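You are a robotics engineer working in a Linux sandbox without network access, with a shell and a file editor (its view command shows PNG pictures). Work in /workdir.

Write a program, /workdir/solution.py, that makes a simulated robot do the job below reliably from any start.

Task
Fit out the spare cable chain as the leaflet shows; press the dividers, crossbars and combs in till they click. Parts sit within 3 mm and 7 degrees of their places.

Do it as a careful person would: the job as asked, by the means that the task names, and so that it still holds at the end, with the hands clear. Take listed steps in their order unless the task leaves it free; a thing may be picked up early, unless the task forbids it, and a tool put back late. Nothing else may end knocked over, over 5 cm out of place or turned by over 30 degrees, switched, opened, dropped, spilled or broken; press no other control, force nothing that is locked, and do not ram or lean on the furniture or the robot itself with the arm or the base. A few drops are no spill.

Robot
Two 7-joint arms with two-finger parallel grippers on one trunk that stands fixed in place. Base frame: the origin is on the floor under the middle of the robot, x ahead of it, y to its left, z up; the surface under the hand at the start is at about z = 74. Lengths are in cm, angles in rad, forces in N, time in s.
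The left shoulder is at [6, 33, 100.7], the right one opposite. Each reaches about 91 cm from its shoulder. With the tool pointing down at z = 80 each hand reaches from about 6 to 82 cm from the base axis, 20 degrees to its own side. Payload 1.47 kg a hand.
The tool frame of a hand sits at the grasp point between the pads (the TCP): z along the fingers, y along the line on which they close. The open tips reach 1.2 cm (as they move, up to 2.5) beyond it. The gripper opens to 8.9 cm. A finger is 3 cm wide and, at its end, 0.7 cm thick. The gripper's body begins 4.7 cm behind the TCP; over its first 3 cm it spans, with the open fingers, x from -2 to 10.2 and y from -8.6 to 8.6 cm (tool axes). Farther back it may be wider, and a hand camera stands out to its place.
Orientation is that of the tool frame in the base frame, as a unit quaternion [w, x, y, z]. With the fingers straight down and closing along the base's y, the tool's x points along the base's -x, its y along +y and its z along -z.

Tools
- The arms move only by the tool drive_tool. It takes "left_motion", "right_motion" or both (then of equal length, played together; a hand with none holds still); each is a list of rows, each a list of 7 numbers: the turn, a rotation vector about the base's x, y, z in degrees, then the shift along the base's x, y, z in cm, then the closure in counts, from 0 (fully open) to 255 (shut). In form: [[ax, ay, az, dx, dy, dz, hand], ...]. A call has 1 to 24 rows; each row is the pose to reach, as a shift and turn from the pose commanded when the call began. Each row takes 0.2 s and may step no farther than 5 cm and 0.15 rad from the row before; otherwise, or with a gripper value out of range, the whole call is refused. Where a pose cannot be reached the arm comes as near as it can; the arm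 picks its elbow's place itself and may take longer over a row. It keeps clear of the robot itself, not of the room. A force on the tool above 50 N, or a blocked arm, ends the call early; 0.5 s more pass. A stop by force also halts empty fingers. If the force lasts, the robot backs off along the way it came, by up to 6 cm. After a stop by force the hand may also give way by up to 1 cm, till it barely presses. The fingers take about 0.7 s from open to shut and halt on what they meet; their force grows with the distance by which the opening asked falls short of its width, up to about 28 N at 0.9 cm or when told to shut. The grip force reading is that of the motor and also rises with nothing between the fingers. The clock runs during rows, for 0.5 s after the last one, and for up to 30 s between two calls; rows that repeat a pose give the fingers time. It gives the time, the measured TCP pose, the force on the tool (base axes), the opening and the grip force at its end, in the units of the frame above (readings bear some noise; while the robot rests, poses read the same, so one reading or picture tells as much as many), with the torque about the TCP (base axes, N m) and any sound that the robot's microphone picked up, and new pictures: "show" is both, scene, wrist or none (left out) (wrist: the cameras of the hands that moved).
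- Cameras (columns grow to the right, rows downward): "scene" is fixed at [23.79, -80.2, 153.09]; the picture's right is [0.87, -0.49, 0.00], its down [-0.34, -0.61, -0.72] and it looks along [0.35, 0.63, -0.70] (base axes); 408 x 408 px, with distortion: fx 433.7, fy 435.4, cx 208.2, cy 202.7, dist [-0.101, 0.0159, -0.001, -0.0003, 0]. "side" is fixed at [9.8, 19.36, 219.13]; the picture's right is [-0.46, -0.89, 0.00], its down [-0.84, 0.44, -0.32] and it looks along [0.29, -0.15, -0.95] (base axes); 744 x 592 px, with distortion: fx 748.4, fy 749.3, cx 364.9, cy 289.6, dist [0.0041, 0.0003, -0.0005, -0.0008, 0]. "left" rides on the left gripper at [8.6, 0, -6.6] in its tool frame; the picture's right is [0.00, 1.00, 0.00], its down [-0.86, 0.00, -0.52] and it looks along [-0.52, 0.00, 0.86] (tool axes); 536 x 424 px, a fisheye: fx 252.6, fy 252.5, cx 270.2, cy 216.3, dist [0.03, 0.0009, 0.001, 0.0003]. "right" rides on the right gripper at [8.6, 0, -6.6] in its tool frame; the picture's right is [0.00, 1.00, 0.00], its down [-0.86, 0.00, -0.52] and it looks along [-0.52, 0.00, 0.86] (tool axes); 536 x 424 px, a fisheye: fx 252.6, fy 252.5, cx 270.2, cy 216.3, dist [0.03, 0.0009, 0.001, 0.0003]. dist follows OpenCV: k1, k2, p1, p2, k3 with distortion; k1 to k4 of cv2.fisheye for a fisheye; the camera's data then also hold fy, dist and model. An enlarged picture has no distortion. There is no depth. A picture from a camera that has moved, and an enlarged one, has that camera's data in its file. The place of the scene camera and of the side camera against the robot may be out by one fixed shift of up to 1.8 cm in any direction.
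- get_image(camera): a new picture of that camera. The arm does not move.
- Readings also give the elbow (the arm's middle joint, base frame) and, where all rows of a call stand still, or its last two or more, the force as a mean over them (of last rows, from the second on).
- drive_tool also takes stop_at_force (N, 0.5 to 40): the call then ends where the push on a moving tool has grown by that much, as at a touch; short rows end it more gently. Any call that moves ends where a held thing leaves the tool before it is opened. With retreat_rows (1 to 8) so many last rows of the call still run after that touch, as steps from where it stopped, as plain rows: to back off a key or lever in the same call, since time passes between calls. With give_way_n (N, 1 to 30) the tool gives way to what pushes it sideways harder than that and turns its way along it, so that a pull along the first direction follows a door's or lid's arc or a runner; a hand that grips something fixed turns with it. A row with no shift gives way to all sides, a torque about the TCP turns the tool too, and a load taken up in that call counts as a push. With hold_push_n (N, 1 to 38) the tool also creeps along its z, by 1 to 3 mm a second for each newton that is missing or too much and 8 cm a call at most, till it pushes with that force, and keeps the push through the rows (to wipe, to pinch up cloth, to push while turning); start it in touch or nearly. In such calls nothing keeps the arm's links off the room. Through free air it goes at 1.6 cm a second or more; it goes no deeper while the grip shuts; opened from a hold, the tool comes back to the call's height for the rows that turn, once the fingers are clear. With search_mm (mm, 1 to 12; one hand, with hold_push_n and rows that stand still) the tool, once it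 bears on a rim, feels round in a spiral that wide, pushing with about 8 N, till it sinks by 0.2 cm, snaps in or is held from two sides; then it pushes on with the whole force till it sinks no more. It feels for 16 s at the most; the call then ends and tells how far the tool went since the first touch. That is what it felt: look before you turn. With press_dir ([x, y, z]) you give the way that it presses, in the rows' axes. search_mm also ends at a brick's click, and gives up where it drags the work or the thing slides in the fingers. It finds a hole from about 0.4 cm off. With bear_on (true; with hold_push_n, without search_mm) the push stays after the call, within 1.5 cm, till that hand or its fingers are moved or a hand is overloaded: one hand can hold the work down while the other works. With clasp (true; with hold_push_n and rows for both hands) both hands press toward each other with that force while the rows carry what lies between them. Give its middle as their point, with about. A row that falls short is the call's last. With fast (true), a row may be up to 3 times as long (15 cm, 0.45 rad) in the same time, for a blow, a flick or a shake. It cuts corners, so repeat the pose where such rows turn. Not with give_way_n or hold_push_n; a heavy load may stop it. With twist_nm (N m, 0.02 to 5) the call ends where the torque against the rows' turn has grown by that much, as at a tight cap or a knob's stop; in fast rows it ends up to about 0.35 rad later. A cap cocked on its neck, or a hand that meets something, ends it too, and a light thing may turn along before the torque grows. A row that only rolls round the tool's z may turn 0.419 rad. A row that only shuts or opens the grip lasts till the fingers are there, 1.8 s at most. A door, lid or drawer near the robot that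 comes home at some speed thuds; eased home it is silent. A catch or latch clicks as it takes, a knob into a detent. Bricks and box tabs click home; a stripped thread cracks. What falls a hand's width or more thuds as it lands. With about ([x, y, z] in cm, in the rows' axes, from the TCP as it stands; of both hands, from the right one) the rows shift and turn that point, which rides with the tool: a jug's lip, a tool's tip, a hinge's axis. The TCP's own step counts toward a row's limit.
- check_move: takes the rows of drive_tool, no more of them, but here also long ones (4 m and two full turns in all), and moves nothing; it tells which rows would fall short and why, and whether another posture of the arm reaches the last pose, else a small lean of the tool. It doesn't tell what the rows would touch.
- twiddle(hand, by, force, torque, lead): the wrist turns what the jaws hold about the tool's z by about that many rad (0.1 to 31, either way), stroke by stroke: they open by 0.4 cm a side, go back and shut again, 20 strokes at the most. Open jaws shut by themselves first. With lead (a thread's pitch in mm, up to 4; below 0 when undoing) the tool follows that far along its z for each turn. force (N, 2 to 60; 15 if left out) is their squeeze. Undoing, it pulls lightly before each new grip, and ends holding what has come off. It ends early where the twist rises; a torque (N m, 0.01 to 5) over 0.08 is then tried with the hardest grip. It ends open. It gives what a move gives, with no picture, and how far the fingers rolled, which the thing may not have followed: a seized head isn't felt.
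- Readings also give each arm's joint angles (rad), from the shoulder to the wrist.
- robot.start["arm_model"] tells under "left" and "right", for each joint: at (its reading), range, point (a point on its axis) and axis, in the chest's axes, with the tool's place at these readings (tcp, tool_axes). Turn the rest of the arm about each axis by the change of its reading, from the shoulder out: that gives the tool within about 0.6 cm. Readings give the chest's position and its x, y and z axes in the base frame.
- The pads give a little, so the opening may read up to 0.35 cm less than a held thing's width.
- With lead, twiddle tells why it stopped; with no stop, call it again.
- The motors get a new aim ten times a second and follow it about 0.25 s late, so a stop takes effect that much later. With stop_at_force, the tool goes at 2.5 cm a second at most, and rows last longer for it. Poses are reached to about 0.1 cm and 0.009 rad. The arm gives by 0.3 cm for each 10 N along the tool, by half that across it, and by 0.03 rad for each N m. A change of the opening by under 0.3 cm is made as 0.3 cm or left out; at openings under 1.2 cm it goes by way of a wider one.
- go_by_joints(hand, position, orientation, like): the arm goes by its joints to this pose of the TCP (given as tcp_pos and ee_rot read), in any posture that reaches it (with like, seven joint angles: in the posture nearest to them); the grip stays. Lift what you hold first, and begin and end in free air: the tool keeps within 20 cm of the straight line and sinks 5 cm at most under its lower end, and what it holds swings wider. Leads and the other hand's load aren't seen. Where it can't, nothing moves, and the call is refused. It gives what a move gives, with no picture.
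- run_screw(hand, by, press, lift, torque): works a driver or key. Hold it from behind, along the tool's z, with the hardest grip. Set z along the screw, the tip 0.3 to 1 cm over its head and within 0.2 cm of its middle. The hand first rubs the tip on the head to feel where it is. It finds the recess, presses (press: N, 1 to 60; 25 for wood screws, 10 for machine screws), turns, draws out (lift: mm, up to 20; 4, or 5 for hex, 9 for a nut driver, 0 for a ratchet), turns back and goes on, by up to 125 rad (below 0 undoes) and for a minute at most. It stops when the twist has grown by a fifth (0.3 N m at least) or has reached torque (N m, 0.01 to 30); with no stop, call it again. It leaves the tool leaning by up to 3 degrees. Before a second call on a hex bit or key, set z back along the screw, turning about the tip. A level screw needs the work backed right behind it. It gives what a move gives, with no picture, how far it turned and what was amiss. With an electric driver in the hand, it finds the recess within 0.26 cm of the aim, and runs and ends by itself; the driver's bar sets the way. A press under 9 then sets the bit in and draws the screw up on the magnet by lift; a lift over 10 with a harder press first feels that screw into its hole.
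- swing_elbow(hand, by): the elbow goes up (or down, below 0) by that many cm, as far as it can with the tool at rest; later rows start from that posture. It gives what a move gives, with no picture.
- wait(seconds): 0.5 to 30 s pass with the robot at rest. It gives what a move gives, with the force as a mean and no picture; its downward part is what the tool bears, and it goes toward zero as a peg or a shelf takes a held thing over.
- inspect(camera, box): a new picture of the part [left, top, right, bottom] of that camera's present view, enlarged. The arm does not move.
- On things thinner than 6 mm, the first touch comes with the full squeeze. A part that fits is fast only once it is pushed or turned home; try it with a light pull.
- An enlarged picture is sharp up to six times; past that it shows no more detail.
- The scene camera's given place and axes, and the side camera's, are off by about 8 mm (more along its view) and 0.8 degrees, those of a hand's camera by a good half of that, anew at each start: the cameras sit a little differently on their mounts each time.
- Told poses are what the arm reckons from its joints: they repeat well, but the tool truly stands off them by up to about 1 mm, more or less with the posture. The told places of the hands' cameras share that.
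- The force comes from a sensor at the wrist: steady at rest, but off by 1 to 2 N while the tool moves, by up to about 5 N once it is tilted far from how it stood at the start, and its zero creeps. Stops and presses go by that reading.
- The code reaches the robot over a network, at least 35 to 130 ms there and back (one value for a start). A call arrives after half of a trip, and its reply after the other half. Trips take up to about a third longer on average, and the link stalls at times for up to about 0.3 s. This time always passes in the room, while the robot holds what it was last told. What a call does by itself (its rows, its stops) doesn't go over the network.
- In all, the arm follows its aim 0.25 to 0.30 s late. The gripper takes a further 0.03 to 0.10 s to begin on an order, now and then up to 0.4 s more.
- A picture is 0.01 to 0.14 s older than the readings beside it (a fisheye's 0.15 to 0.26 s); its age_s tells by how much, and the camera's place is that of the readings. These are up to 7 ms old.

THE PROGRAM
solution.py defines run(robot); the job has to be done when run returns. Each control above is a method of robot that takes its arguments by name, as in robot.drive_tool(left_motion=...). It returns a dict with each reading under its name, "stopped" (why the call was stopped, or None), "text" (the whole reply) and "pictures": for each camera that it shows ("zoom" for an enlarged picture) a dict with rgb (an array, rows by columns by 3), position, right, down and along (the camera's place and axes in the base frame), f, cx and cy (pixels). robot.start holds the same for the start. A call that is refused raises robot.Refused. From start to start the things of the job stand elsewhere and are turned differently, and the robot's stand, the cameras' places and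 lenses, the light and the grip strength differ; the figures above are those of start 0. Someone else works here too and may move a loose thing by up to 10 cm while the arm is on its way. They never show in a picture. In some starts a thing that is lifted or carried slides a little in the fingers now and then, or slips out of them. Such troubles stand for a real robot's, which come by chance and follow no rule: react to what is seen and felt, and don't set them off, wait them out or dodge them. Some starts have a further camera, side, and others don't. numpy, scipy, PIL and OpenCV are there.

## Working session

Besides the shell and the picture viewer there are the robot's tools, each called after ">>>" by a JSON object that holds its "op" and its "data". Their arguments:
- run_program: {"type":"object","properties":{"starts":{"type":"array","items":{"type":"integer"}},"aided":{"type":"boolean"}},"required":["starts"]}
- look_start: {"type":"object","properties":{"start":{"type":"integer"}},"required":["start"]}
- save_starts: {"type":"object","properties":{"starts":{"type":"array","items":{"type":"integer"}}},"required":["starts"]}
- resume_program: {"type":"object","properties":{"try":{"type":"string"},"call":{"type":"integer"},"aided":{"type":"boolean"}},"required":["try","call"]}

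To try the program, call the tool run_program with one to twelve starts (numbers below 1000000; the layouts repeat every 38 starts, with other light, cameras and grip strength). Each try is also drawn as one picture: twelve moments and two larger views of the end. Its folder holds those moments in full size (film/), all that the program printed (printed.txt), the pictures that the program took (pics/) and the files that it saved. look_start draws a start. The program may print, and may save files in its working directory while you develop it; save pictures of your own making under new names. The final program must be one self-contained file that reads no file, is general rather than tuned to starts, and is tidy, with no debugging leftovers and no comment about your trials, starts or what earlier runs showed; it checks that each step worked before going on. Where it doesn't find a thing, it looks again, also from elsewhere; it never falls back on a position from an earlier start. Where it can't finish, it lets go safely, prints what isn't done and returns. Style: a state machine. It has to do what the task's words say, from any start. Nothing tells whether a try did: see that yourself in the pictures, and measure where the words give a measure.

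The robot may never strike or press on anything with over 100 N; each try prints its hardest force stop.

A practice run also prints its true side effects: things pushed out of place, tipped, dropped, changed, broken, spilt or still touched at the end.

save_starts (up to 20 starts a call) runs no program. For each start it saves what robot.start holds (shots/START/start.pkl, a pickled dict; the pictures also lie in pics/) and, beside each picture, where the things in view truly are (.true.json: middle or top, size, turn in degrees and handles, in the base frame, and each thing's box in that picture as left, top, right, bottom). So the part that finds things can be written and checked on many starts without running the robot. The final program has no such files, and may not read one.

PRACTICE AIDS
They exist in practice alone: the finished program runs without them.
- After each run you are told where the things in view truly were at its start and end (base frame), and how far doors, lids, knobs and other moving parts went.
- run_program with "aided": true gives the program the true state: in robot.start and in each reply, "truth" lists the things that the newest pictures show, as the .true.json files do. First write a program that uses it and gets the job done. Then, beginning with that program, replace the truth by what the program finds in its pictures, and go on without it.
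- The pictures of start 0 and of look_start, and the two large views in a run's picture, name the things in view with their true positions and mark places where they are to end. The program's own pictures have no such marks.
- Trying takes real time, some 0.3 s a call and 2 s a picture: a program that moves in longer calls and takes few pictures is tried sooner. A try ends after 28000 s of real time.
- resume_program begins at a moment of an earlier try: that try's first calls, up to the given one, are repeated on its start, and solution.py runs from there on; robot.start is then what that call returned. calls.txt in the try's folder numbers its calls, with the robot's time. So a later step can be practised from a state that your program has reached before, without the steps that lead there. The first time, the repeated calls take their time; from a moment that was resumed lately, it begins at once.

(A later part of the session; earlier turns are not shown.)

```bash
cd /workdir && cat src/b_shape.py | sed -n 1,151p; cat dv.py; cat hooks.py | head -120; cat lg.sh
```

```text
# ---------------------------------------------------------------------------
# Shapes: unions of convex solids
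# ---------------------------------------------------------------------------
def box(xs, ys, zs):
    """Corners of a box; a single number stands for a width about zero."""
    spans = [s if np.ndim(s) else (-s / 2, s / 2) for s in (xs, ys, zs)]
    return np.array(list(itertools.product(*spans)), float)


def prism(outline, axis, span):
    return np.array([np.insert(p, axis, s) for p in np.array(outline, float) for s in span])


def faces_of(corners):
    planes = ConvexHull(corners).equations
    return planes[np.unique(np.round(planes, 5) + 0.0, axis=0, return_index=True)[1]]


def sphere_points(count):
    k = np.arange(count) + 0.5
    z, turned = 1 - 2 * k / count, np.pi * (1 + 5 ** 0.5) * k
    return np.c_[np.sqrt(1 - z * z) * np.cos(turned), np.sqrt(1 - z * z) * np.sin(turned), z]


SIGHTS = sphere_points(200)


class Shape:
    """A rigid body. spacing: the distance of the sample points on its edges; rounding: their radius;
    alike: the turns that leave it as it was."""

    def __init__(self, solids, spacing=0.15, rounding=0.0, faces=None, alike=(np.eye(4), HALF_TURN)):
        self.solids, self.spacing, self.rounding, self.alike = solids, spacing, rounding, np.array(alike)
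        self.faces = faces or [faces_of(s) for s in solids]
        self.planes = np.vstack(self.faces)
        self.first = np.cumsum([0] + [len(f) for f in self.faces[:-1]])
        self.corners = np.vstack(solids)
        self.radius = np.linalg.norm(self.corners, axis=1).max()

    @staticmethod
    def joined(members, spacing=0.15):
        """One shape of several (shape, pose) pairs."""
        return Shape([apply(T, s) for shape, T in members for s in shape.solids], spacing,
                     faces=[f @ inverse(T) for shape, T in members for f in shape.faces])

    @cached_property
    def middle(self):
        """The centre of mass, roughly."""
        return np.average([s.mean(0) for s in self.solids], 0, [ConvexHull(s).volume for s in self.solids])

    def distance(self, points):
        """A lower bound of the signed distance to the body."""
        d = self.planes[:, :3] @ np.asarray(points).T + self.planes[:, 3:]
        return np.maximum.reduceat(d, self.first).min(0)

    def hides(self, eye, points, slack=0.03):
        """Which points the body hides from the eye (all in the body's frame)."""
        line = points - eye
        length = np.linalg.norm(line, axis=1)
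        start = (self.planes[:, :3] @ eye + self.planes[:, 3] + 0.005)[:, None].astype(np.float32)
        rate = (self.planes[:, :3] @ (line / length[:, None]).T).astype(np.float32)
        rate[np.abs(rate) < 1e-9] = 1e-9
        cross = -start / rate
        enter = np.maximum.reduceat(np.where(rate < 0, cross, 0), self.first)
        leave = np.minimum.reduceat(np.where(rate > 0, cross, np.inf), self.first)
        return ((enter < leave) & (enter < length - slack)).any(0)

    @cached_property
    def edges(self):
        """Rows of point, tangent and the two faces' normals along the body's outer edges."""
        rows = []
        for corners, faces in zip(self.solids, self.faces):
            on = np.abs(corners @ faces[:, :3].T + faces[:, 3]) < 1e-5
            for i, j in np.argwhere(np.triu(on.T.astype(int) @ on, 1) >= 2):
                ends = corners[on[:, i] & on[:, j]]
                line = ends[-1] - ends[0]
                count = max(1, round(np.linalg.norm(line) / self.spacing))
                rows += [(ends[0] + line * (k + 0.5) / count, unit(line), faces[i, :3], faces[j, :3])
                         for k in range(count)]
        rows = np.array(rows)
        outer = [self.distance(rows[:, 0] + 0.004 * (u * rows[:, 2] + v * rows[:, 3])) > -1e-4
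                 for u, v in ((1, 1), (1, -0.5), (-0.5, 1))]
        return rows[np.all(outer, axis=0)]

    @lru_cache(maxsize=64)
    def skin(self, spacing):
        """Points on the body's surface, no farther apart than about spacing."""
        points = [self.corners]
        for corners, faces in zip(self.solids, self.faces):
            for face in faces:
                rim = corners[np.abs(corners @ face[:3] + face[3]) < 1e-5]
                local = frame(face[:3], rim[1] - rim[0], rim[0])
                flat = apply(inverse(local), rim)
                axes = [np.linspace(a, b, int(np.ceil((b - a) / spacing - 1e-6)) + 1)
                        for a, b in zip(flat.min(0)[:2], flat.max(0)[:2])]
                grid = apply(local, np.stack(np.meshgrid(*axes, [0.0]), -1).reshape(-1, 3))
                points.append(grid[(grid @ faces[:, :3].T + faces[:, 3]).max(1) < 1e-4])
        points = np.vstack(points)
        points = points[np.unique(np.round(points * 2 / spacing), axis=0, return_index=True)[1]]
        return points[self.distance(points) > -1e-3]

    def seen_edges(self, eye, choose=None):
        """Points, tangents and outward directions of the edges that the eye sees, and which of
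        them are outlines. choose picks among the points before the hidden ones are sorted out."""
        point, tangent, side_a, side_b = self.edges.transpose(1, 0, 2)
        sight = unit(eye - point)
        a, b = (sight * side_a).sum(1) > 0, (sight * side_b).sum(1) > 0
        sharp = (side_a * side_b).sum(1) < 0.85
        seen = np.flatnonzero(((a != b) | (a & sharp)) & (np.abs((sight * tangent).sum(1)) < 0.96))
        if choose:
            seen = seen[choose(point[seen])]
        seen = seen[~self.hides(eye, point[seen])]
        outline = (a != b)[seen]
        middle = unit(side_a[seen] + side_b[seen])
        across = unit(np.cross(tangent[seen], sight[seen]))
        across *= np.sign((across * middle).sum(1, keepdims=True) + 1e-9)
        inset = self.rounding * sharp[seen, None] * (np.where(outline[:, None], across, middle) - 2 ** 0.5 * middle)
        return point[seen] + inset, tangent[seen], across, outline

    @cached_property
    def aspects(self):
        """For each of the SIGHTS a few seen edge points with their tangents, and points on the seen faces."""
        skin = self.skin(self.radius / 12)
        edges, faces = [], []
        for sight in SIGHTS:
            points, tangents, _, outline = self.seen_edges((28 + self.radius) * sight, lambda p: evenly(len(p), 240))
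            weight = np.cumsum(np.where(outline, 1, 0.4) * np.linalg.norm(np.cross(tangents, sight), axis=1))
            chosen = np.searchsorted(weight, (np.arange(56) + 0.5) / 56 * weight[-1])
            edges.append(np.stack([points[chosen], tangents[chosen]], 1))
            faces.append(skin[np.random.default_rng(len(faces)).choice(len(skin), 24)] * 0.92)
        return np.array(edges, np.float32), np.array(faces, np.float32)


def evenly(count, limit):
    return np.linspace(0, count - 1, min(count, limit)).astype(int)


def paint(canvas, corners, slopes):
    """Raise the canvas, inside the hull of the corners (pixels), to the least of the affine slopes."""
    low = np.maximum(np.floor(corners.min(0)).astype(int), 0)
    high = np.minimum(np.ceil(corners.max(0)).astype(int) + 1, canvas.shape[::-1])
    if (high <= low).any() or not len(slopes):
        return
    mask = np.zeros((high - low)[::-1], np.uint8)
    cv2.fillConvexPoly(mask, cv2.convexHull(np.round((corners - low) * 16).astype(np.int32)), 1, shift=4)
    u, v = (np.arange(a, b, dtype=np.float32) for a, b in zip(low, high))
    a, b, c = slopes.astype(np.float32).T[:, :, None, None]
    part = canvas[low[1]:high[1], low[0]:high[0]]
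    np.maximum(part, (a * u + (b * v[:, None] + c)).min(0), out=part, where=mask > 0)
import glob,pickle,json,time,os,sys
os.environ['OMP_NUM_THREADS']=os.environ['OPENBLAS_NUM_THREADS']='1'
for _f in sorted(glob.glob(os.environ.get('SRC','/workdir/src')+'/*.py')): exec(compile(open(_f).read(),_f,'exec'))
np.set_printoptions(precision=3,suppress=True,linewidth=200)
from mont import mont
def getv(s):
    S=pickle.load(open(sorted(glob.glob(f'/workdir/runs/*_start{s}/survey.pkl'))[-1],'rb'))
    for v in S['views']: v['pic']['rgb']=cv2.imdecode(v['pic']['rgb'],1)
    return S
STARTS=[2,4,7,10,12,19,20,23,24,25,29,33]
def overlay(v,items,gamma=.7,scale=1):
    im=np.ascontiguousarray((255*(v.rgb/255)**gamma).astype(np.uint8)[...,::-1])
    if scale!=1: im=cv2.resize(im,None,fx=scale,fy=scale,interpolation=cv2.INTER_CUBIC)
    for sh,T in items:
        p,n,o=edge_samples(sh,T,v,3000)
        for u,oo in zip(v.project(apply(T,p)),o):
            u=np.round((u+.5)*scale-.5).astype(int); im[u[1],u[0]]=(0,255,0) if oo else (0,0,255)
            if scale>1.1: im[u[1]:u[1]+2,u[0]:u[0]+2]=(0,255,0) if oo else (0,0,255)
    return im
def bind(solids,pts):
    C=np.vstack(solids); off=np.cumsum([0]+[len(s) for s in solids])
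    I=np.array([(off[k]+i,off[k]+j) for k,s in enumerate(solids) for i,j in itertools.combinations(range(len(s)),2)])
    A=C[I[:,0]];B=C[I[:,1]];D=B-A;L=(D*D).sum(1)+1e-12
    t=((pts[:,None]-A)*D).sum(2)/L
    d=np.linalg.norm(pts[:,None]-A-np.clip(t,0,1)[...,None]*D,axis=2)+1e-5*np.sqrt(L)
    k=d.argmin(1); t=t[np.arange(len(k)),k]
    base=A[k]+t[:,None]*D[k]
    return I[k],t,pts-base
def mounts(S):
    M={}
    for h in HANDS:
        D=[d for d in S['views'] if d['kind']=='f' and d['hand']==h and d['w']>1]
        V=[View(d['pic']['rgb'],d['pic']['f'],(d['pic']['cx'],d['pic']['cy']),MOUNT) for d in D]
        M[h]=calibrate(V,[d['w'] for d in D])
    return M
def tiles(S,M,upper=True):
    V=[]
    for d in S['views']:
        if d['kind']=='t' and (not upper or d['box'][1]<100):
            p=d['pic']; v=View(p['rgb'],p['f'],(p['cx'],p['cy']),d['T']@M[d['hand']],gripper(d['T'],d['w'])); v.hand=d['hand']; V.append(v)
    for h in HANDS:
        w=table_colour([v.rgb for v in V if v.hand==h])
        for v in V:
            if v.hand==h: v.white=w
    return V
NAMES={'divider':'chain divider','shelf':'chain shelf','crossbar':'chain crossbar','comb':'tie comb','leaflet':'cable chain leaflet'}
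def compare(W,truth,verbose=False):
    out=[]; used=set()
    for t in W.things:
        c=[(np.linalg.norm((np.array(u['centre'])-t.place)[:3 if t.kind.rests else 2]),i) for i,u in enumerate(truth) if u['name']==NAMES.get(t.kind.name,t.kind.name)]
        d,i=min(c) if c else (99,None); u=truth[i] if c else {}
        if d<1.5: used.add(i)
        dt=np.abs(angle((t.T@t.shape.alike)[:,:3,2],Z)-u.get('tilt',0)).min()
        if verbose or d>(.35 if t.kind.rests else .7) or dt>7 or getattr(t,'score',1)<.6: out.append('%s %s d%.2f tilt %d/%d sc%.2f'%(t.kind.name,t.place.round(1),d,angle(t.T[:3,2],Z),u.get('tilt',0),getattr(t,'score',0)))
    out+=['MISS %s %s %d'%(u['name'],u['centre'],u['tilt']) for i,u in enumerate(truth) if i not in used and u['centre'][0]>XMIN]
    return out
XMIN=0
def showthings(W,V,things,n=2,size=220,scale=14):
    ims=[]
    for t in things:
        cuts=W.best_views(V,t.shape,t.T,scale,n,t)
        for c in cuts+cuts[:1]*(n-len(cuts)):
            k=size/c.size.max(); im=overlay(c,[(t.shape,t.T)],.9,k); cv2.putText(im,'%.2f'%getattr(t,'score',0),(2,14),0,.5,(255,0,255),1); ims.append(im[:size,:size])
    return ims
def unpack(d):
    T,w=d['tool'][:2]; v=View(cv2.imdecode(d['rgb'],1),d['f'],d['centre'],d['T'],gripper(T,w),d['white']); v.tool=d['tool']; return v
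def get2(s):
    S=pickle.load(open(sorted(glob.glob(f'/workdir/runs/*_start{s}/survey2.pkl'))[-1],'rb')); return [unpack(d) for d in S['views']],S['truth'],S['start']
class FakeLink:
    def __init__(s): s.readings=pickle.load(open('/workdir/shots/0/start.pkl','rb'))
def fakearms():
    L=FakeLink(); return [Arm(L,h) for h in HANDS]
def loadworld(s):
    ch,th=pickle.load(open(f'/workdir/worlds/{s}.pkl','rb')); W=World(); ch[2,3]=74; W.chain=W.anchor=ch; K={k.name:k for k in PARTS+FIXTURES}
    W.things=[Thing(K[n],T) for n,T in th]; return W
import pickle,time,sys,traceback,io,builtins
np.set_printoptions(precision=2,suppress=True,linewidth=220)
cv2.setNumThreads(1)
LIVE=not globals().get('OFFLINE')
LOG=open('log.txt','w') if LIVE else sys.stdout
TAPE=open('tape.pkl','wb') if LIVE else None
def log(*a): builtins.print(*a,file=LOG,flush=True)
def print(*a): log('!!',*a); LIVE and builtins.print(*a)
_call=Link.call; NCALL=[0]; NPIC=[0]; TRUTH={}
def packr(r):
    r=dict(r); r['pictures']={k:{**p,'rgb':cv2.imencode('.png',p['rgb'],[cv2.IMWRITE_PNG_COMPRESSION,1])[1]} for k,p in (r.get('pictures') or {}).items()}; return r
def call(self,tool,**a):
    try: r=_call(self,tool,**a)
    except Setback as e:
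        log('#-',tool,'REFUSED',e)
        if LIVE: pickle.dump((NCALL[0],tool,str(e)),TAPE); TAPE.flush()
        raise
    NCALL[0]+=1
    if LIVE: pickle.dump((NCALL[0],tool,packr(r)),TAPE); TAPE.flush()
    h=a.get('hand') or a.get('camera') or ('left' if 'left_motion' in a else 'right' if 'right_motion' in a else None)
    extra=[t for t in r['text'].split('\n') if t and not t.startswith(('left','right','chest','time_s','truth','stopped'))]
    R=self.readings
    if tool=='inspect': NPIC[0]+=1; log('#%d'%NCALL[0],'pic',h,a['box'])
    elif h: log('#%d'%NCALL[0],'%.0f'%R['time_s'],tool[:5],h[0],len(a.get(h+'_motion',[])),{k:v for k,v in a.items() if k not in('hand','position','orientation','like','left_motion','right_motion')} or '',R[h+'_tcp_pos'],'F',R[h+'_force'],'w',R[h+'_width'],R[h+'_grip_force'],(r['stopped'] or '')[:200],*extra)
    elif extra: log('#%d'%NCALL[0],tool,*extra)
    return r
Link.call=call
NAMES={'divider':'chain divider','shelf':'chain shelf','crossbar':'chain crossbar','comb':'tie comb','leaflet':'cable chain leaflet'}
def truth_of(kind,p):
    c=[(np.linalg.norm(np.array(u['centre'])-p),i,u) for i,u in enumerate(JOB[0].link.readings.get('truth') or []) if u['name']==NAMES.get(kind.name,kind.name)] if JOB else []
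    if not c: return ''
    u=min(c)[2]; return 'truth-d %s tilt %s'%(np.array(u['centre'])-p,u.get('tilt'))
JOB=[]
def pp(T): return '%s r%s'%(T[:3,3],np.degrees(untwist(T)[:3]).round(1))
def dd(A,B): return 'd%s r%s'%((B-A)[:3,3],np.degrees(untwist(B@inverse(A))[:3]).round(1))
def wrap(cls,name,after):
    f=getattr(cls,name)
    def g(*a,**k):
        t0=time.process_time(); two=bool(after.__kwdefaults__); pre=after(None,*a) if two else None
        r=f(*a,**k); m=after(r,*a,pre=pre) if two else after(r,*a)
        log('   ',name,m,'(%.1fs)'%(time.process_time()-t0)); return r
    g.__name__=name; setattr(cls,name,g)
LASTFIT=[None]; _fe=fit_edges; FITS=[]
def fit_edges(shapes,T,views,*a):
    r=_fe(shapes,T,views,*a); LASTFIT[0]=r; r.views=views; r.shapes=shapes; return r
def keep(name,r):
    if not LIVE and r is not None: FITS.append((NCALL[0],name,r))
def _see(r,self,view,hold,c): keep('see',r); return '%.2f n%d %s hold %s'%(r.score,r.count,dd(hold,r.T),r.T[:3,3])+' '+(truth_of(JOB[0].thing.kind,(JOB[0].arm.T@r.T)[:3,3]) if JOB else '')
wrap(Pinch,'see',_see)
def _ver(r,self,thing,T,*a): keep('verify',r); return r and '%.2f n%d %s %s'%(r.score,r.count,dd(T,r.T),truth_of(thing.kind,r.T[:3,3]))
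wrap(World,'verify',_ver)
def _rel(r,self,thing,*a,pre=None):
    if pre is None: return [thing.T.copy()]
    return '%s %.2f %s at %s tilt %.0f %s'%(r,getattr(thing,'score',0),dd(pre[0],thing.T),thing.place,angle(thing.T[:3,2],Z),truth_of(thing.kind,thing.place))
wrap(World,'relocate',_rel)
def _rc(r,self,views,place,*a,pre=None):
    if pre is None: return [self.chain.copy()]
    keep('chain',LASTFIT[0]); return '%s %.2f n%d moved %s now %s'%(r,LASTFIT[0].score,LASTFIT[0].count,apply(self.chain@inverse(pre[0]),place)-place,pp(self.chain))
wrap(World,'refit_chain',_rc)
wrap(Arm,'calibrate',lambda r,self:'%.2f %s'%(self.trust,untwist(inverse(MOUNT)@self.mount)))
wrap(World,'update',lambda r,self,v:(None if self.chain is None else pp(self.chain),len(self.things),' | '.join('%s %s %.2f'%(t.kind.name[:5],t.place.round(1),getattr(t,'score',0)) for t in self.things if t.seat is None) if len(v)>4 else ''))
wrap(Planner,'pick',lambda p,self:p and '%s %s pinch%d cost %.1f gap %.1f tilt %.0f bite %.2f'%(p.arm.hand,p.sequel,PINCHES[self.kind].index(p.pinch),p.cost,p.opening-p.pinch.width,angle((self.thing.T@p.grasp)[:3,2],-Z),p.pinch.rate(p.grasp[None])[0][0]))
wrap(Planner,'nudge',lambda d,self,*a:d and ('cost %.1f'%d.cost,d.arm.hand,'drag' if d.drag else 'shove',(d.last-d.first)[:2,3].round(1),'tilt %.0f'%angle(d.first[:3,2],-Z),'moves',(d.end-self.thing.T)[:2,3].round(1),'turn %.0f'%gap(d.end,self.thing.T)[1]))
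def _consts():
    C={k:v for k,v in globals().items() if isinstance(v,(Shape,Kind)) or k=='MOUNT'}
    C.update({f'{k.name}{i}':p for k,ps in PINCHES.items() for i,p in enumerate(ps)}); C.update({k.name:k for k in FIXTURES})
    C.update({k:v for k,v in globals().items() if isinstance(v,type) and v.__module__==Job.__module__})
    return C
class _P(pickle.Pickler):
    def persistent_id(s,o): return 'ROBOT' if o is s.robot else s.ids.get(id(o))
    def reducer_override(s,o):
        if isinstance(o,View): return View,(o.rgb,o.f,o.centre,o.T,[],o.white)
        return NotImplemented
class _U(pickle.Unpickler):
    def persistent_load(s,k): return s.robot if k=='ROBOT' else s.C[k]
def save_state(job):
    os.makedirs('st',exist_ok=True); d=dict(job.__dict__); d['state']=job.state.__name__; pics=job.link.readings.pop('pictures',None)
    with open('st/%04d_%s.pkl'%(NCALL[0],d['state']),'wb') as f:
        p=_P(f); p.robot=job.link.robot; p.ids={id(v):k for k,v in _consts().items()}; p.dump((d,NCALL[0],RANDOM.bit_generator.state))
def load_state(path,robot):
    u=_U(open(path,'rb')); u.robot=robot; u.C=_consts(); d,NCALL[0],RANDOM.bit_generator.state=u.load()
    for t in d['world'].things: t.__dict__.setdefault('jams',[]); t.__dict__.setdefault('clipped',False); t.__dict__.setdefault('lays',0)
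    d['world'].__dict__.setdefault('vanished',[]); d['world'].__dict__.setdefault('doubt',.25)
    for a in d['arms']: a.__dict__.setdefault('zero',np.zeros(6)); a.joints.__dict__.setdefault('neighbour',np.array([28,-38*a.side]))
    job=Job.__new__(Job); job.__dict__.update(d); job.state=getattr(job,d['state']); JOB[:]=[job]; return job
def _state(name):
    f=getattr(Job,name)
    def g(self):
        if LIVE: save_state(self)
        log('==',name,self.thing.kind.name if self.thing else '','call',NCALL[0],'cpu %.0f'%time.process_time(),'setbacks',self.setbacks)
        if STOP and STOP(self,name) or (LIVE and NCALL[0]>CAP): log('STOPPED'); return None
        return f(self)
    g.__name__=name; setattr(Job,name,g)
STOP=None; CAP=2400; RESUME=None
def hook_states():
    for n in 'calibrate survey choose locate decide pick nudge revisit put_down measure hand_over lay carry align insert press let_go push check recover review finish clear'.split():
        if hasattr(Job,n): _state(n)
def run(robot):
    hook_states()
    job=load_state(RESUME,robot) if RESUME else Job(robot); JOB[:]=[job]
    try: job.run()
    except Exception: log(traceback.format_exc()); raise
    finally: log('END cpu %.0f calls %d pics %d clicks %d'%(time.process_time(),NCALL[0],NPIC[0],job.link.clicks))
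#!/bin/bash
# lg.sh RUN [all]  : condensed log
d=/workdir/runs/$1; [ -d $d ] || d=$(ls -d /workdir/runs/$1* | tail -1)
if [ -z "$2" ]; then grep -v "^#" $d/log.txt | cut -c1-230; else awk -v a=$2 -v b=$3 '/^#[0-9]/{n=substr($1,2)+0} n>=a&&n<=b' $d/log.txt | grep -v " pic " | sed 's/stopped in row \([0-9]*\) ([a-z]* hand): /STOP\1 /; s/the force on the tool changed by as much as was asked.*got/force/; s/; the commanded pose is now the measured one//; s/.stop_at_force./sf/' | cut -c1-260; fi
```

```bash
cd /workdir && ls -d runs/*/tape.pkl | wc -l; ls -d runs/*/tape.pkl | sed 's/runs.//; s/_start.*//' | uniq -c; df -h /workdir | tail -1; for d in runs/04[6-9]_* runs/05[12]_*; do [ -f $d/log.txt ] && echo -n "$(basename $d) " && grep -m1 "  update" $d/log.txt | cut -c1-60; done
```

```text
150
      1 014
      1 015
      1 016
      1 017
      1 018
      1 019
      1 020
      4 021
      6 022
      1 023
      1 024
      6 025
     12 026
      1 027
     12 028
      6 029
      1 030
      1 031
      1 032
      1 033
      1 034
      1 035
      6 036
      1 037
      1 038
     12 039
      1 040
      1 041
      1 042
      1 043
      1 044
      1 045
     12 046
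     12 047
     12 048
     12 049
      2 051
     12 052
/dev/vda        252G   26G   56G  32% /
046_start112     update ('[56.45  5.04 74.  ] r[0. 0. 0.]', 16, 'leafl [9
046_start113     update ('[56.48 -0.01 74.  ] r[-0.  0. -0.]', 16, 'leafl
046_start114     update ('[61.21  0.03 74.  ] r[0.  0.  0.3]', 16, 'leafl
046_start115     update ('[56.52  4.93 74.  ] r[-0.  0.  0.]', 16, 'leafl
046_start116     update ('[61.42 14.86 74.  ] r[-0.  -0.   0.1]', 16, 'le
046_start117     update ('[56.46 10.   74.  ] r[ 0.  -0.   0.2]', 16, 'le
046_start118     update ('[56.47  4.93 74.  ] r[-0.   0.   0.2]', 16, 'le
046_start119     update ('[61.36 -4.95 74.  ] r[ 0. -0.  0.]', 16, 'leafl
046_start120     update ('[56.63 -0.05 74.  ] r[-0.   0.  -0.1]', 16, 'le
046_start121     update ('[56.43 14.97 74.  ] r[-0.  0.  0.]', 15, 'leafl
046_start122     update ('[56.48  4.88 74.  ] r[-0.   0.  -0.1]', 16, 'le
046_start123     update ('[56.45 -9.92 74.  ] r[0.  0.  0.1]', 16, 'leafl
047_start124     update ('[56.49  0.02 74.  ] r[ 0.   0.  -0.1]', 16, 'le
047_start125     update ('[56.41 15.   74.  ] r[-0.  0.  0.]', 16, 'leafl
047_start126     update ('[62.38  5.31 74.  ] r[-0.  0.  0.]', 15, 'leafl
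047_start127     update ('[56.41  0.06 74.  ] r[ 0.   0.  -0.1]', 16, 'le
047_start128     update ('[56.47 15.01 74.  ] r[0.  0.  0.1]', 16, 'leafl
047_start129     update ('[61.3  -4.94 74.  ] r[-0.  0.  0.]', 16, 'leafl
047_start130     update ('[56.71 14.93 74.  ] r[-0.  -0.   0.1]', 16, 'le
047_start131     update ('[61.42 15.   74.  ] r[-0.  -0.   0.1]', 16, 'le
047_start132     update ('[61.35 -4.99 74.  ] r[-0.  0.  0.]', 16, 'leafl
047_start133     update ('[ 56.45 -10.01  74.  ] r[-0.   0.  -0.2]', 16, 
047_start134     update ('[61.24 -5.11 74.  ] r[-0.1 -0.   0. ]', 16, 'le
047_start135     update ('[61.67 -4.98 74.  ] r[-0.   0.  -0.1]', 16, 'le
048_start126     update ('[61.34  5.01 74.  ] r[ 0.   0.  -0.1]', 16, 'le
048_start131     update ('[61.41 14.96 74.  ] r[-0.  0.  0.]', 16, 'leafl
048_start136     update ('[56.72  4.89 74.  ] r[-0.   0.   0.1]', 16, 'le
048_start137     update ('[56.48  5.04 74.  ] r[0. 0. 0.]', 16, 'leafl [9
048_start138     update ('[61.44  9.99 74.  ] r[ 0.  0. -0.]', 16, 'leafl
048_start139     update ('[61.22 -5.   74.  ] r[-0.  -0.  -0.1]', 16, 'le
048_start140     update ('[61.44 10.02 74.  ] r[-0. -0. -0.]', 16, 'leafl
048_start141     update ('[61.81 -4.94 74.  ] r[0.  0.  0.1]', 16, 'leafl
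048_start142     update ('[56.62  0.01 74.  ] r[ 0.  0. -0.]', 16, 'leafl
048_start143     update ('[56.49  9.98 74.  ] r[ 0.  -0.  -0.1]', 16, 'le
048_start144     update ('[56.44  5.05 74.  ] r[0.  0.  0.1]', 16, 'leafl
048_start145     update ('[56.43 10.05 74.  ] r[ 0.  0. -0.]', 16, 'leafl
049_start145     update ('[56.48 10.05 74.  ] r[0. 0. 0.]', 16, 'leafl [8
049_start146     update ('[56.45  0.05 74.  ] r[ 0.  0. -0.]', 16, 'leafl
049_start147     update ('[61.55  4.97 74.  ] r[-0. -0.  0.]', 16, 'leafl
049_start148     update ('[61.42 14.92 74.  ] r[-0.  0. -0.]', 16, 'leafl
049_start149     update ('[61.37  5.53 74.  ] r[ 0.  -0.  -0.3]', 16, 'le
049_start150     update ('[56.69  4.96 74.  ] r[ 0.  0. -0.]', 16, 'leafl
049_start151     update ('[56.43 -0.07 74.  ] r[-0.  -0.  -0.1]', 16, 'le
049_start152     update ('[61.37  0.09 74.  ] r[ 0. -0.  0.]', 16, 'leafl
049_start153     update ('[56.58  4.89 74.  ] r[ 0.  -0.  -0.1]', 16, 'le
049_start154     update ('[61.25 15.06 74.  ] r[ 0. -0. -0.]', 16, 'leafl
049_start155     update ('[56.69  9.94 74.  ] r[ 0.  0. -0.]', 16, 'leafl
049_start156     update ('[56.44  5.   74.  ] r[0. 0. 0.]', 16, 'leafl [8
051_start1009     update ('[61.27 -5.01 74.  ] r[-0.   0.  -0.3]', 16, 'le
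051_start1011     update ('[56.6   4.91 74.  ] r[ 0.  -0.   0.2]', 16, 'le
052_start1019     update ('[56.43  9.96 74.  ] r[-0.  0.  0.]', 16, 'leafl
052_start1020     update ('[56.4   0.17 74.  ] r[ 0.   0.  -0.3]', 16, 'le
052_start1021     update ('[62.35  4.95 74.  ] r[ 0.   0.  -0.1]', 16, 'le
052_start1022     update ('[61.4  15.04 74.  ] r[-0.  -0.   0.1]', 16, 'le
052_start1023     update ('[61.39  5.65 74.  ] r[ 0.  -0.  -0.4]', 16, 'le
052_start1024     update ('[56.43  4.98 74.  ] r[ 0.  0. -0.]', 16, 'leafl
052_start1025     update ('[56.5   0.03 74.  ] r[-0.  0.  0.]', 16, 'leafl
052_start1026     update ('[61.39 -0.07 74.  ] r[ 0.  -0.  -0.4]', 16, 'le
052_start1027     update ('[56.54  5.07 74.  ] r[-0.   0.   0.1]', 16, 'le
052_start1028     update ('[61.45 14.95 74.  ] r[-0.   0.   0.1]', 16, 'le
052_start1029     update ('[56.47 10.   74.  ] r[-0.   0.  -0.1]', 16, 'le
052_start1030     update ('[56.36  4.91 74.  ] r[-0.   0.   0.1]', 16, 'le
```

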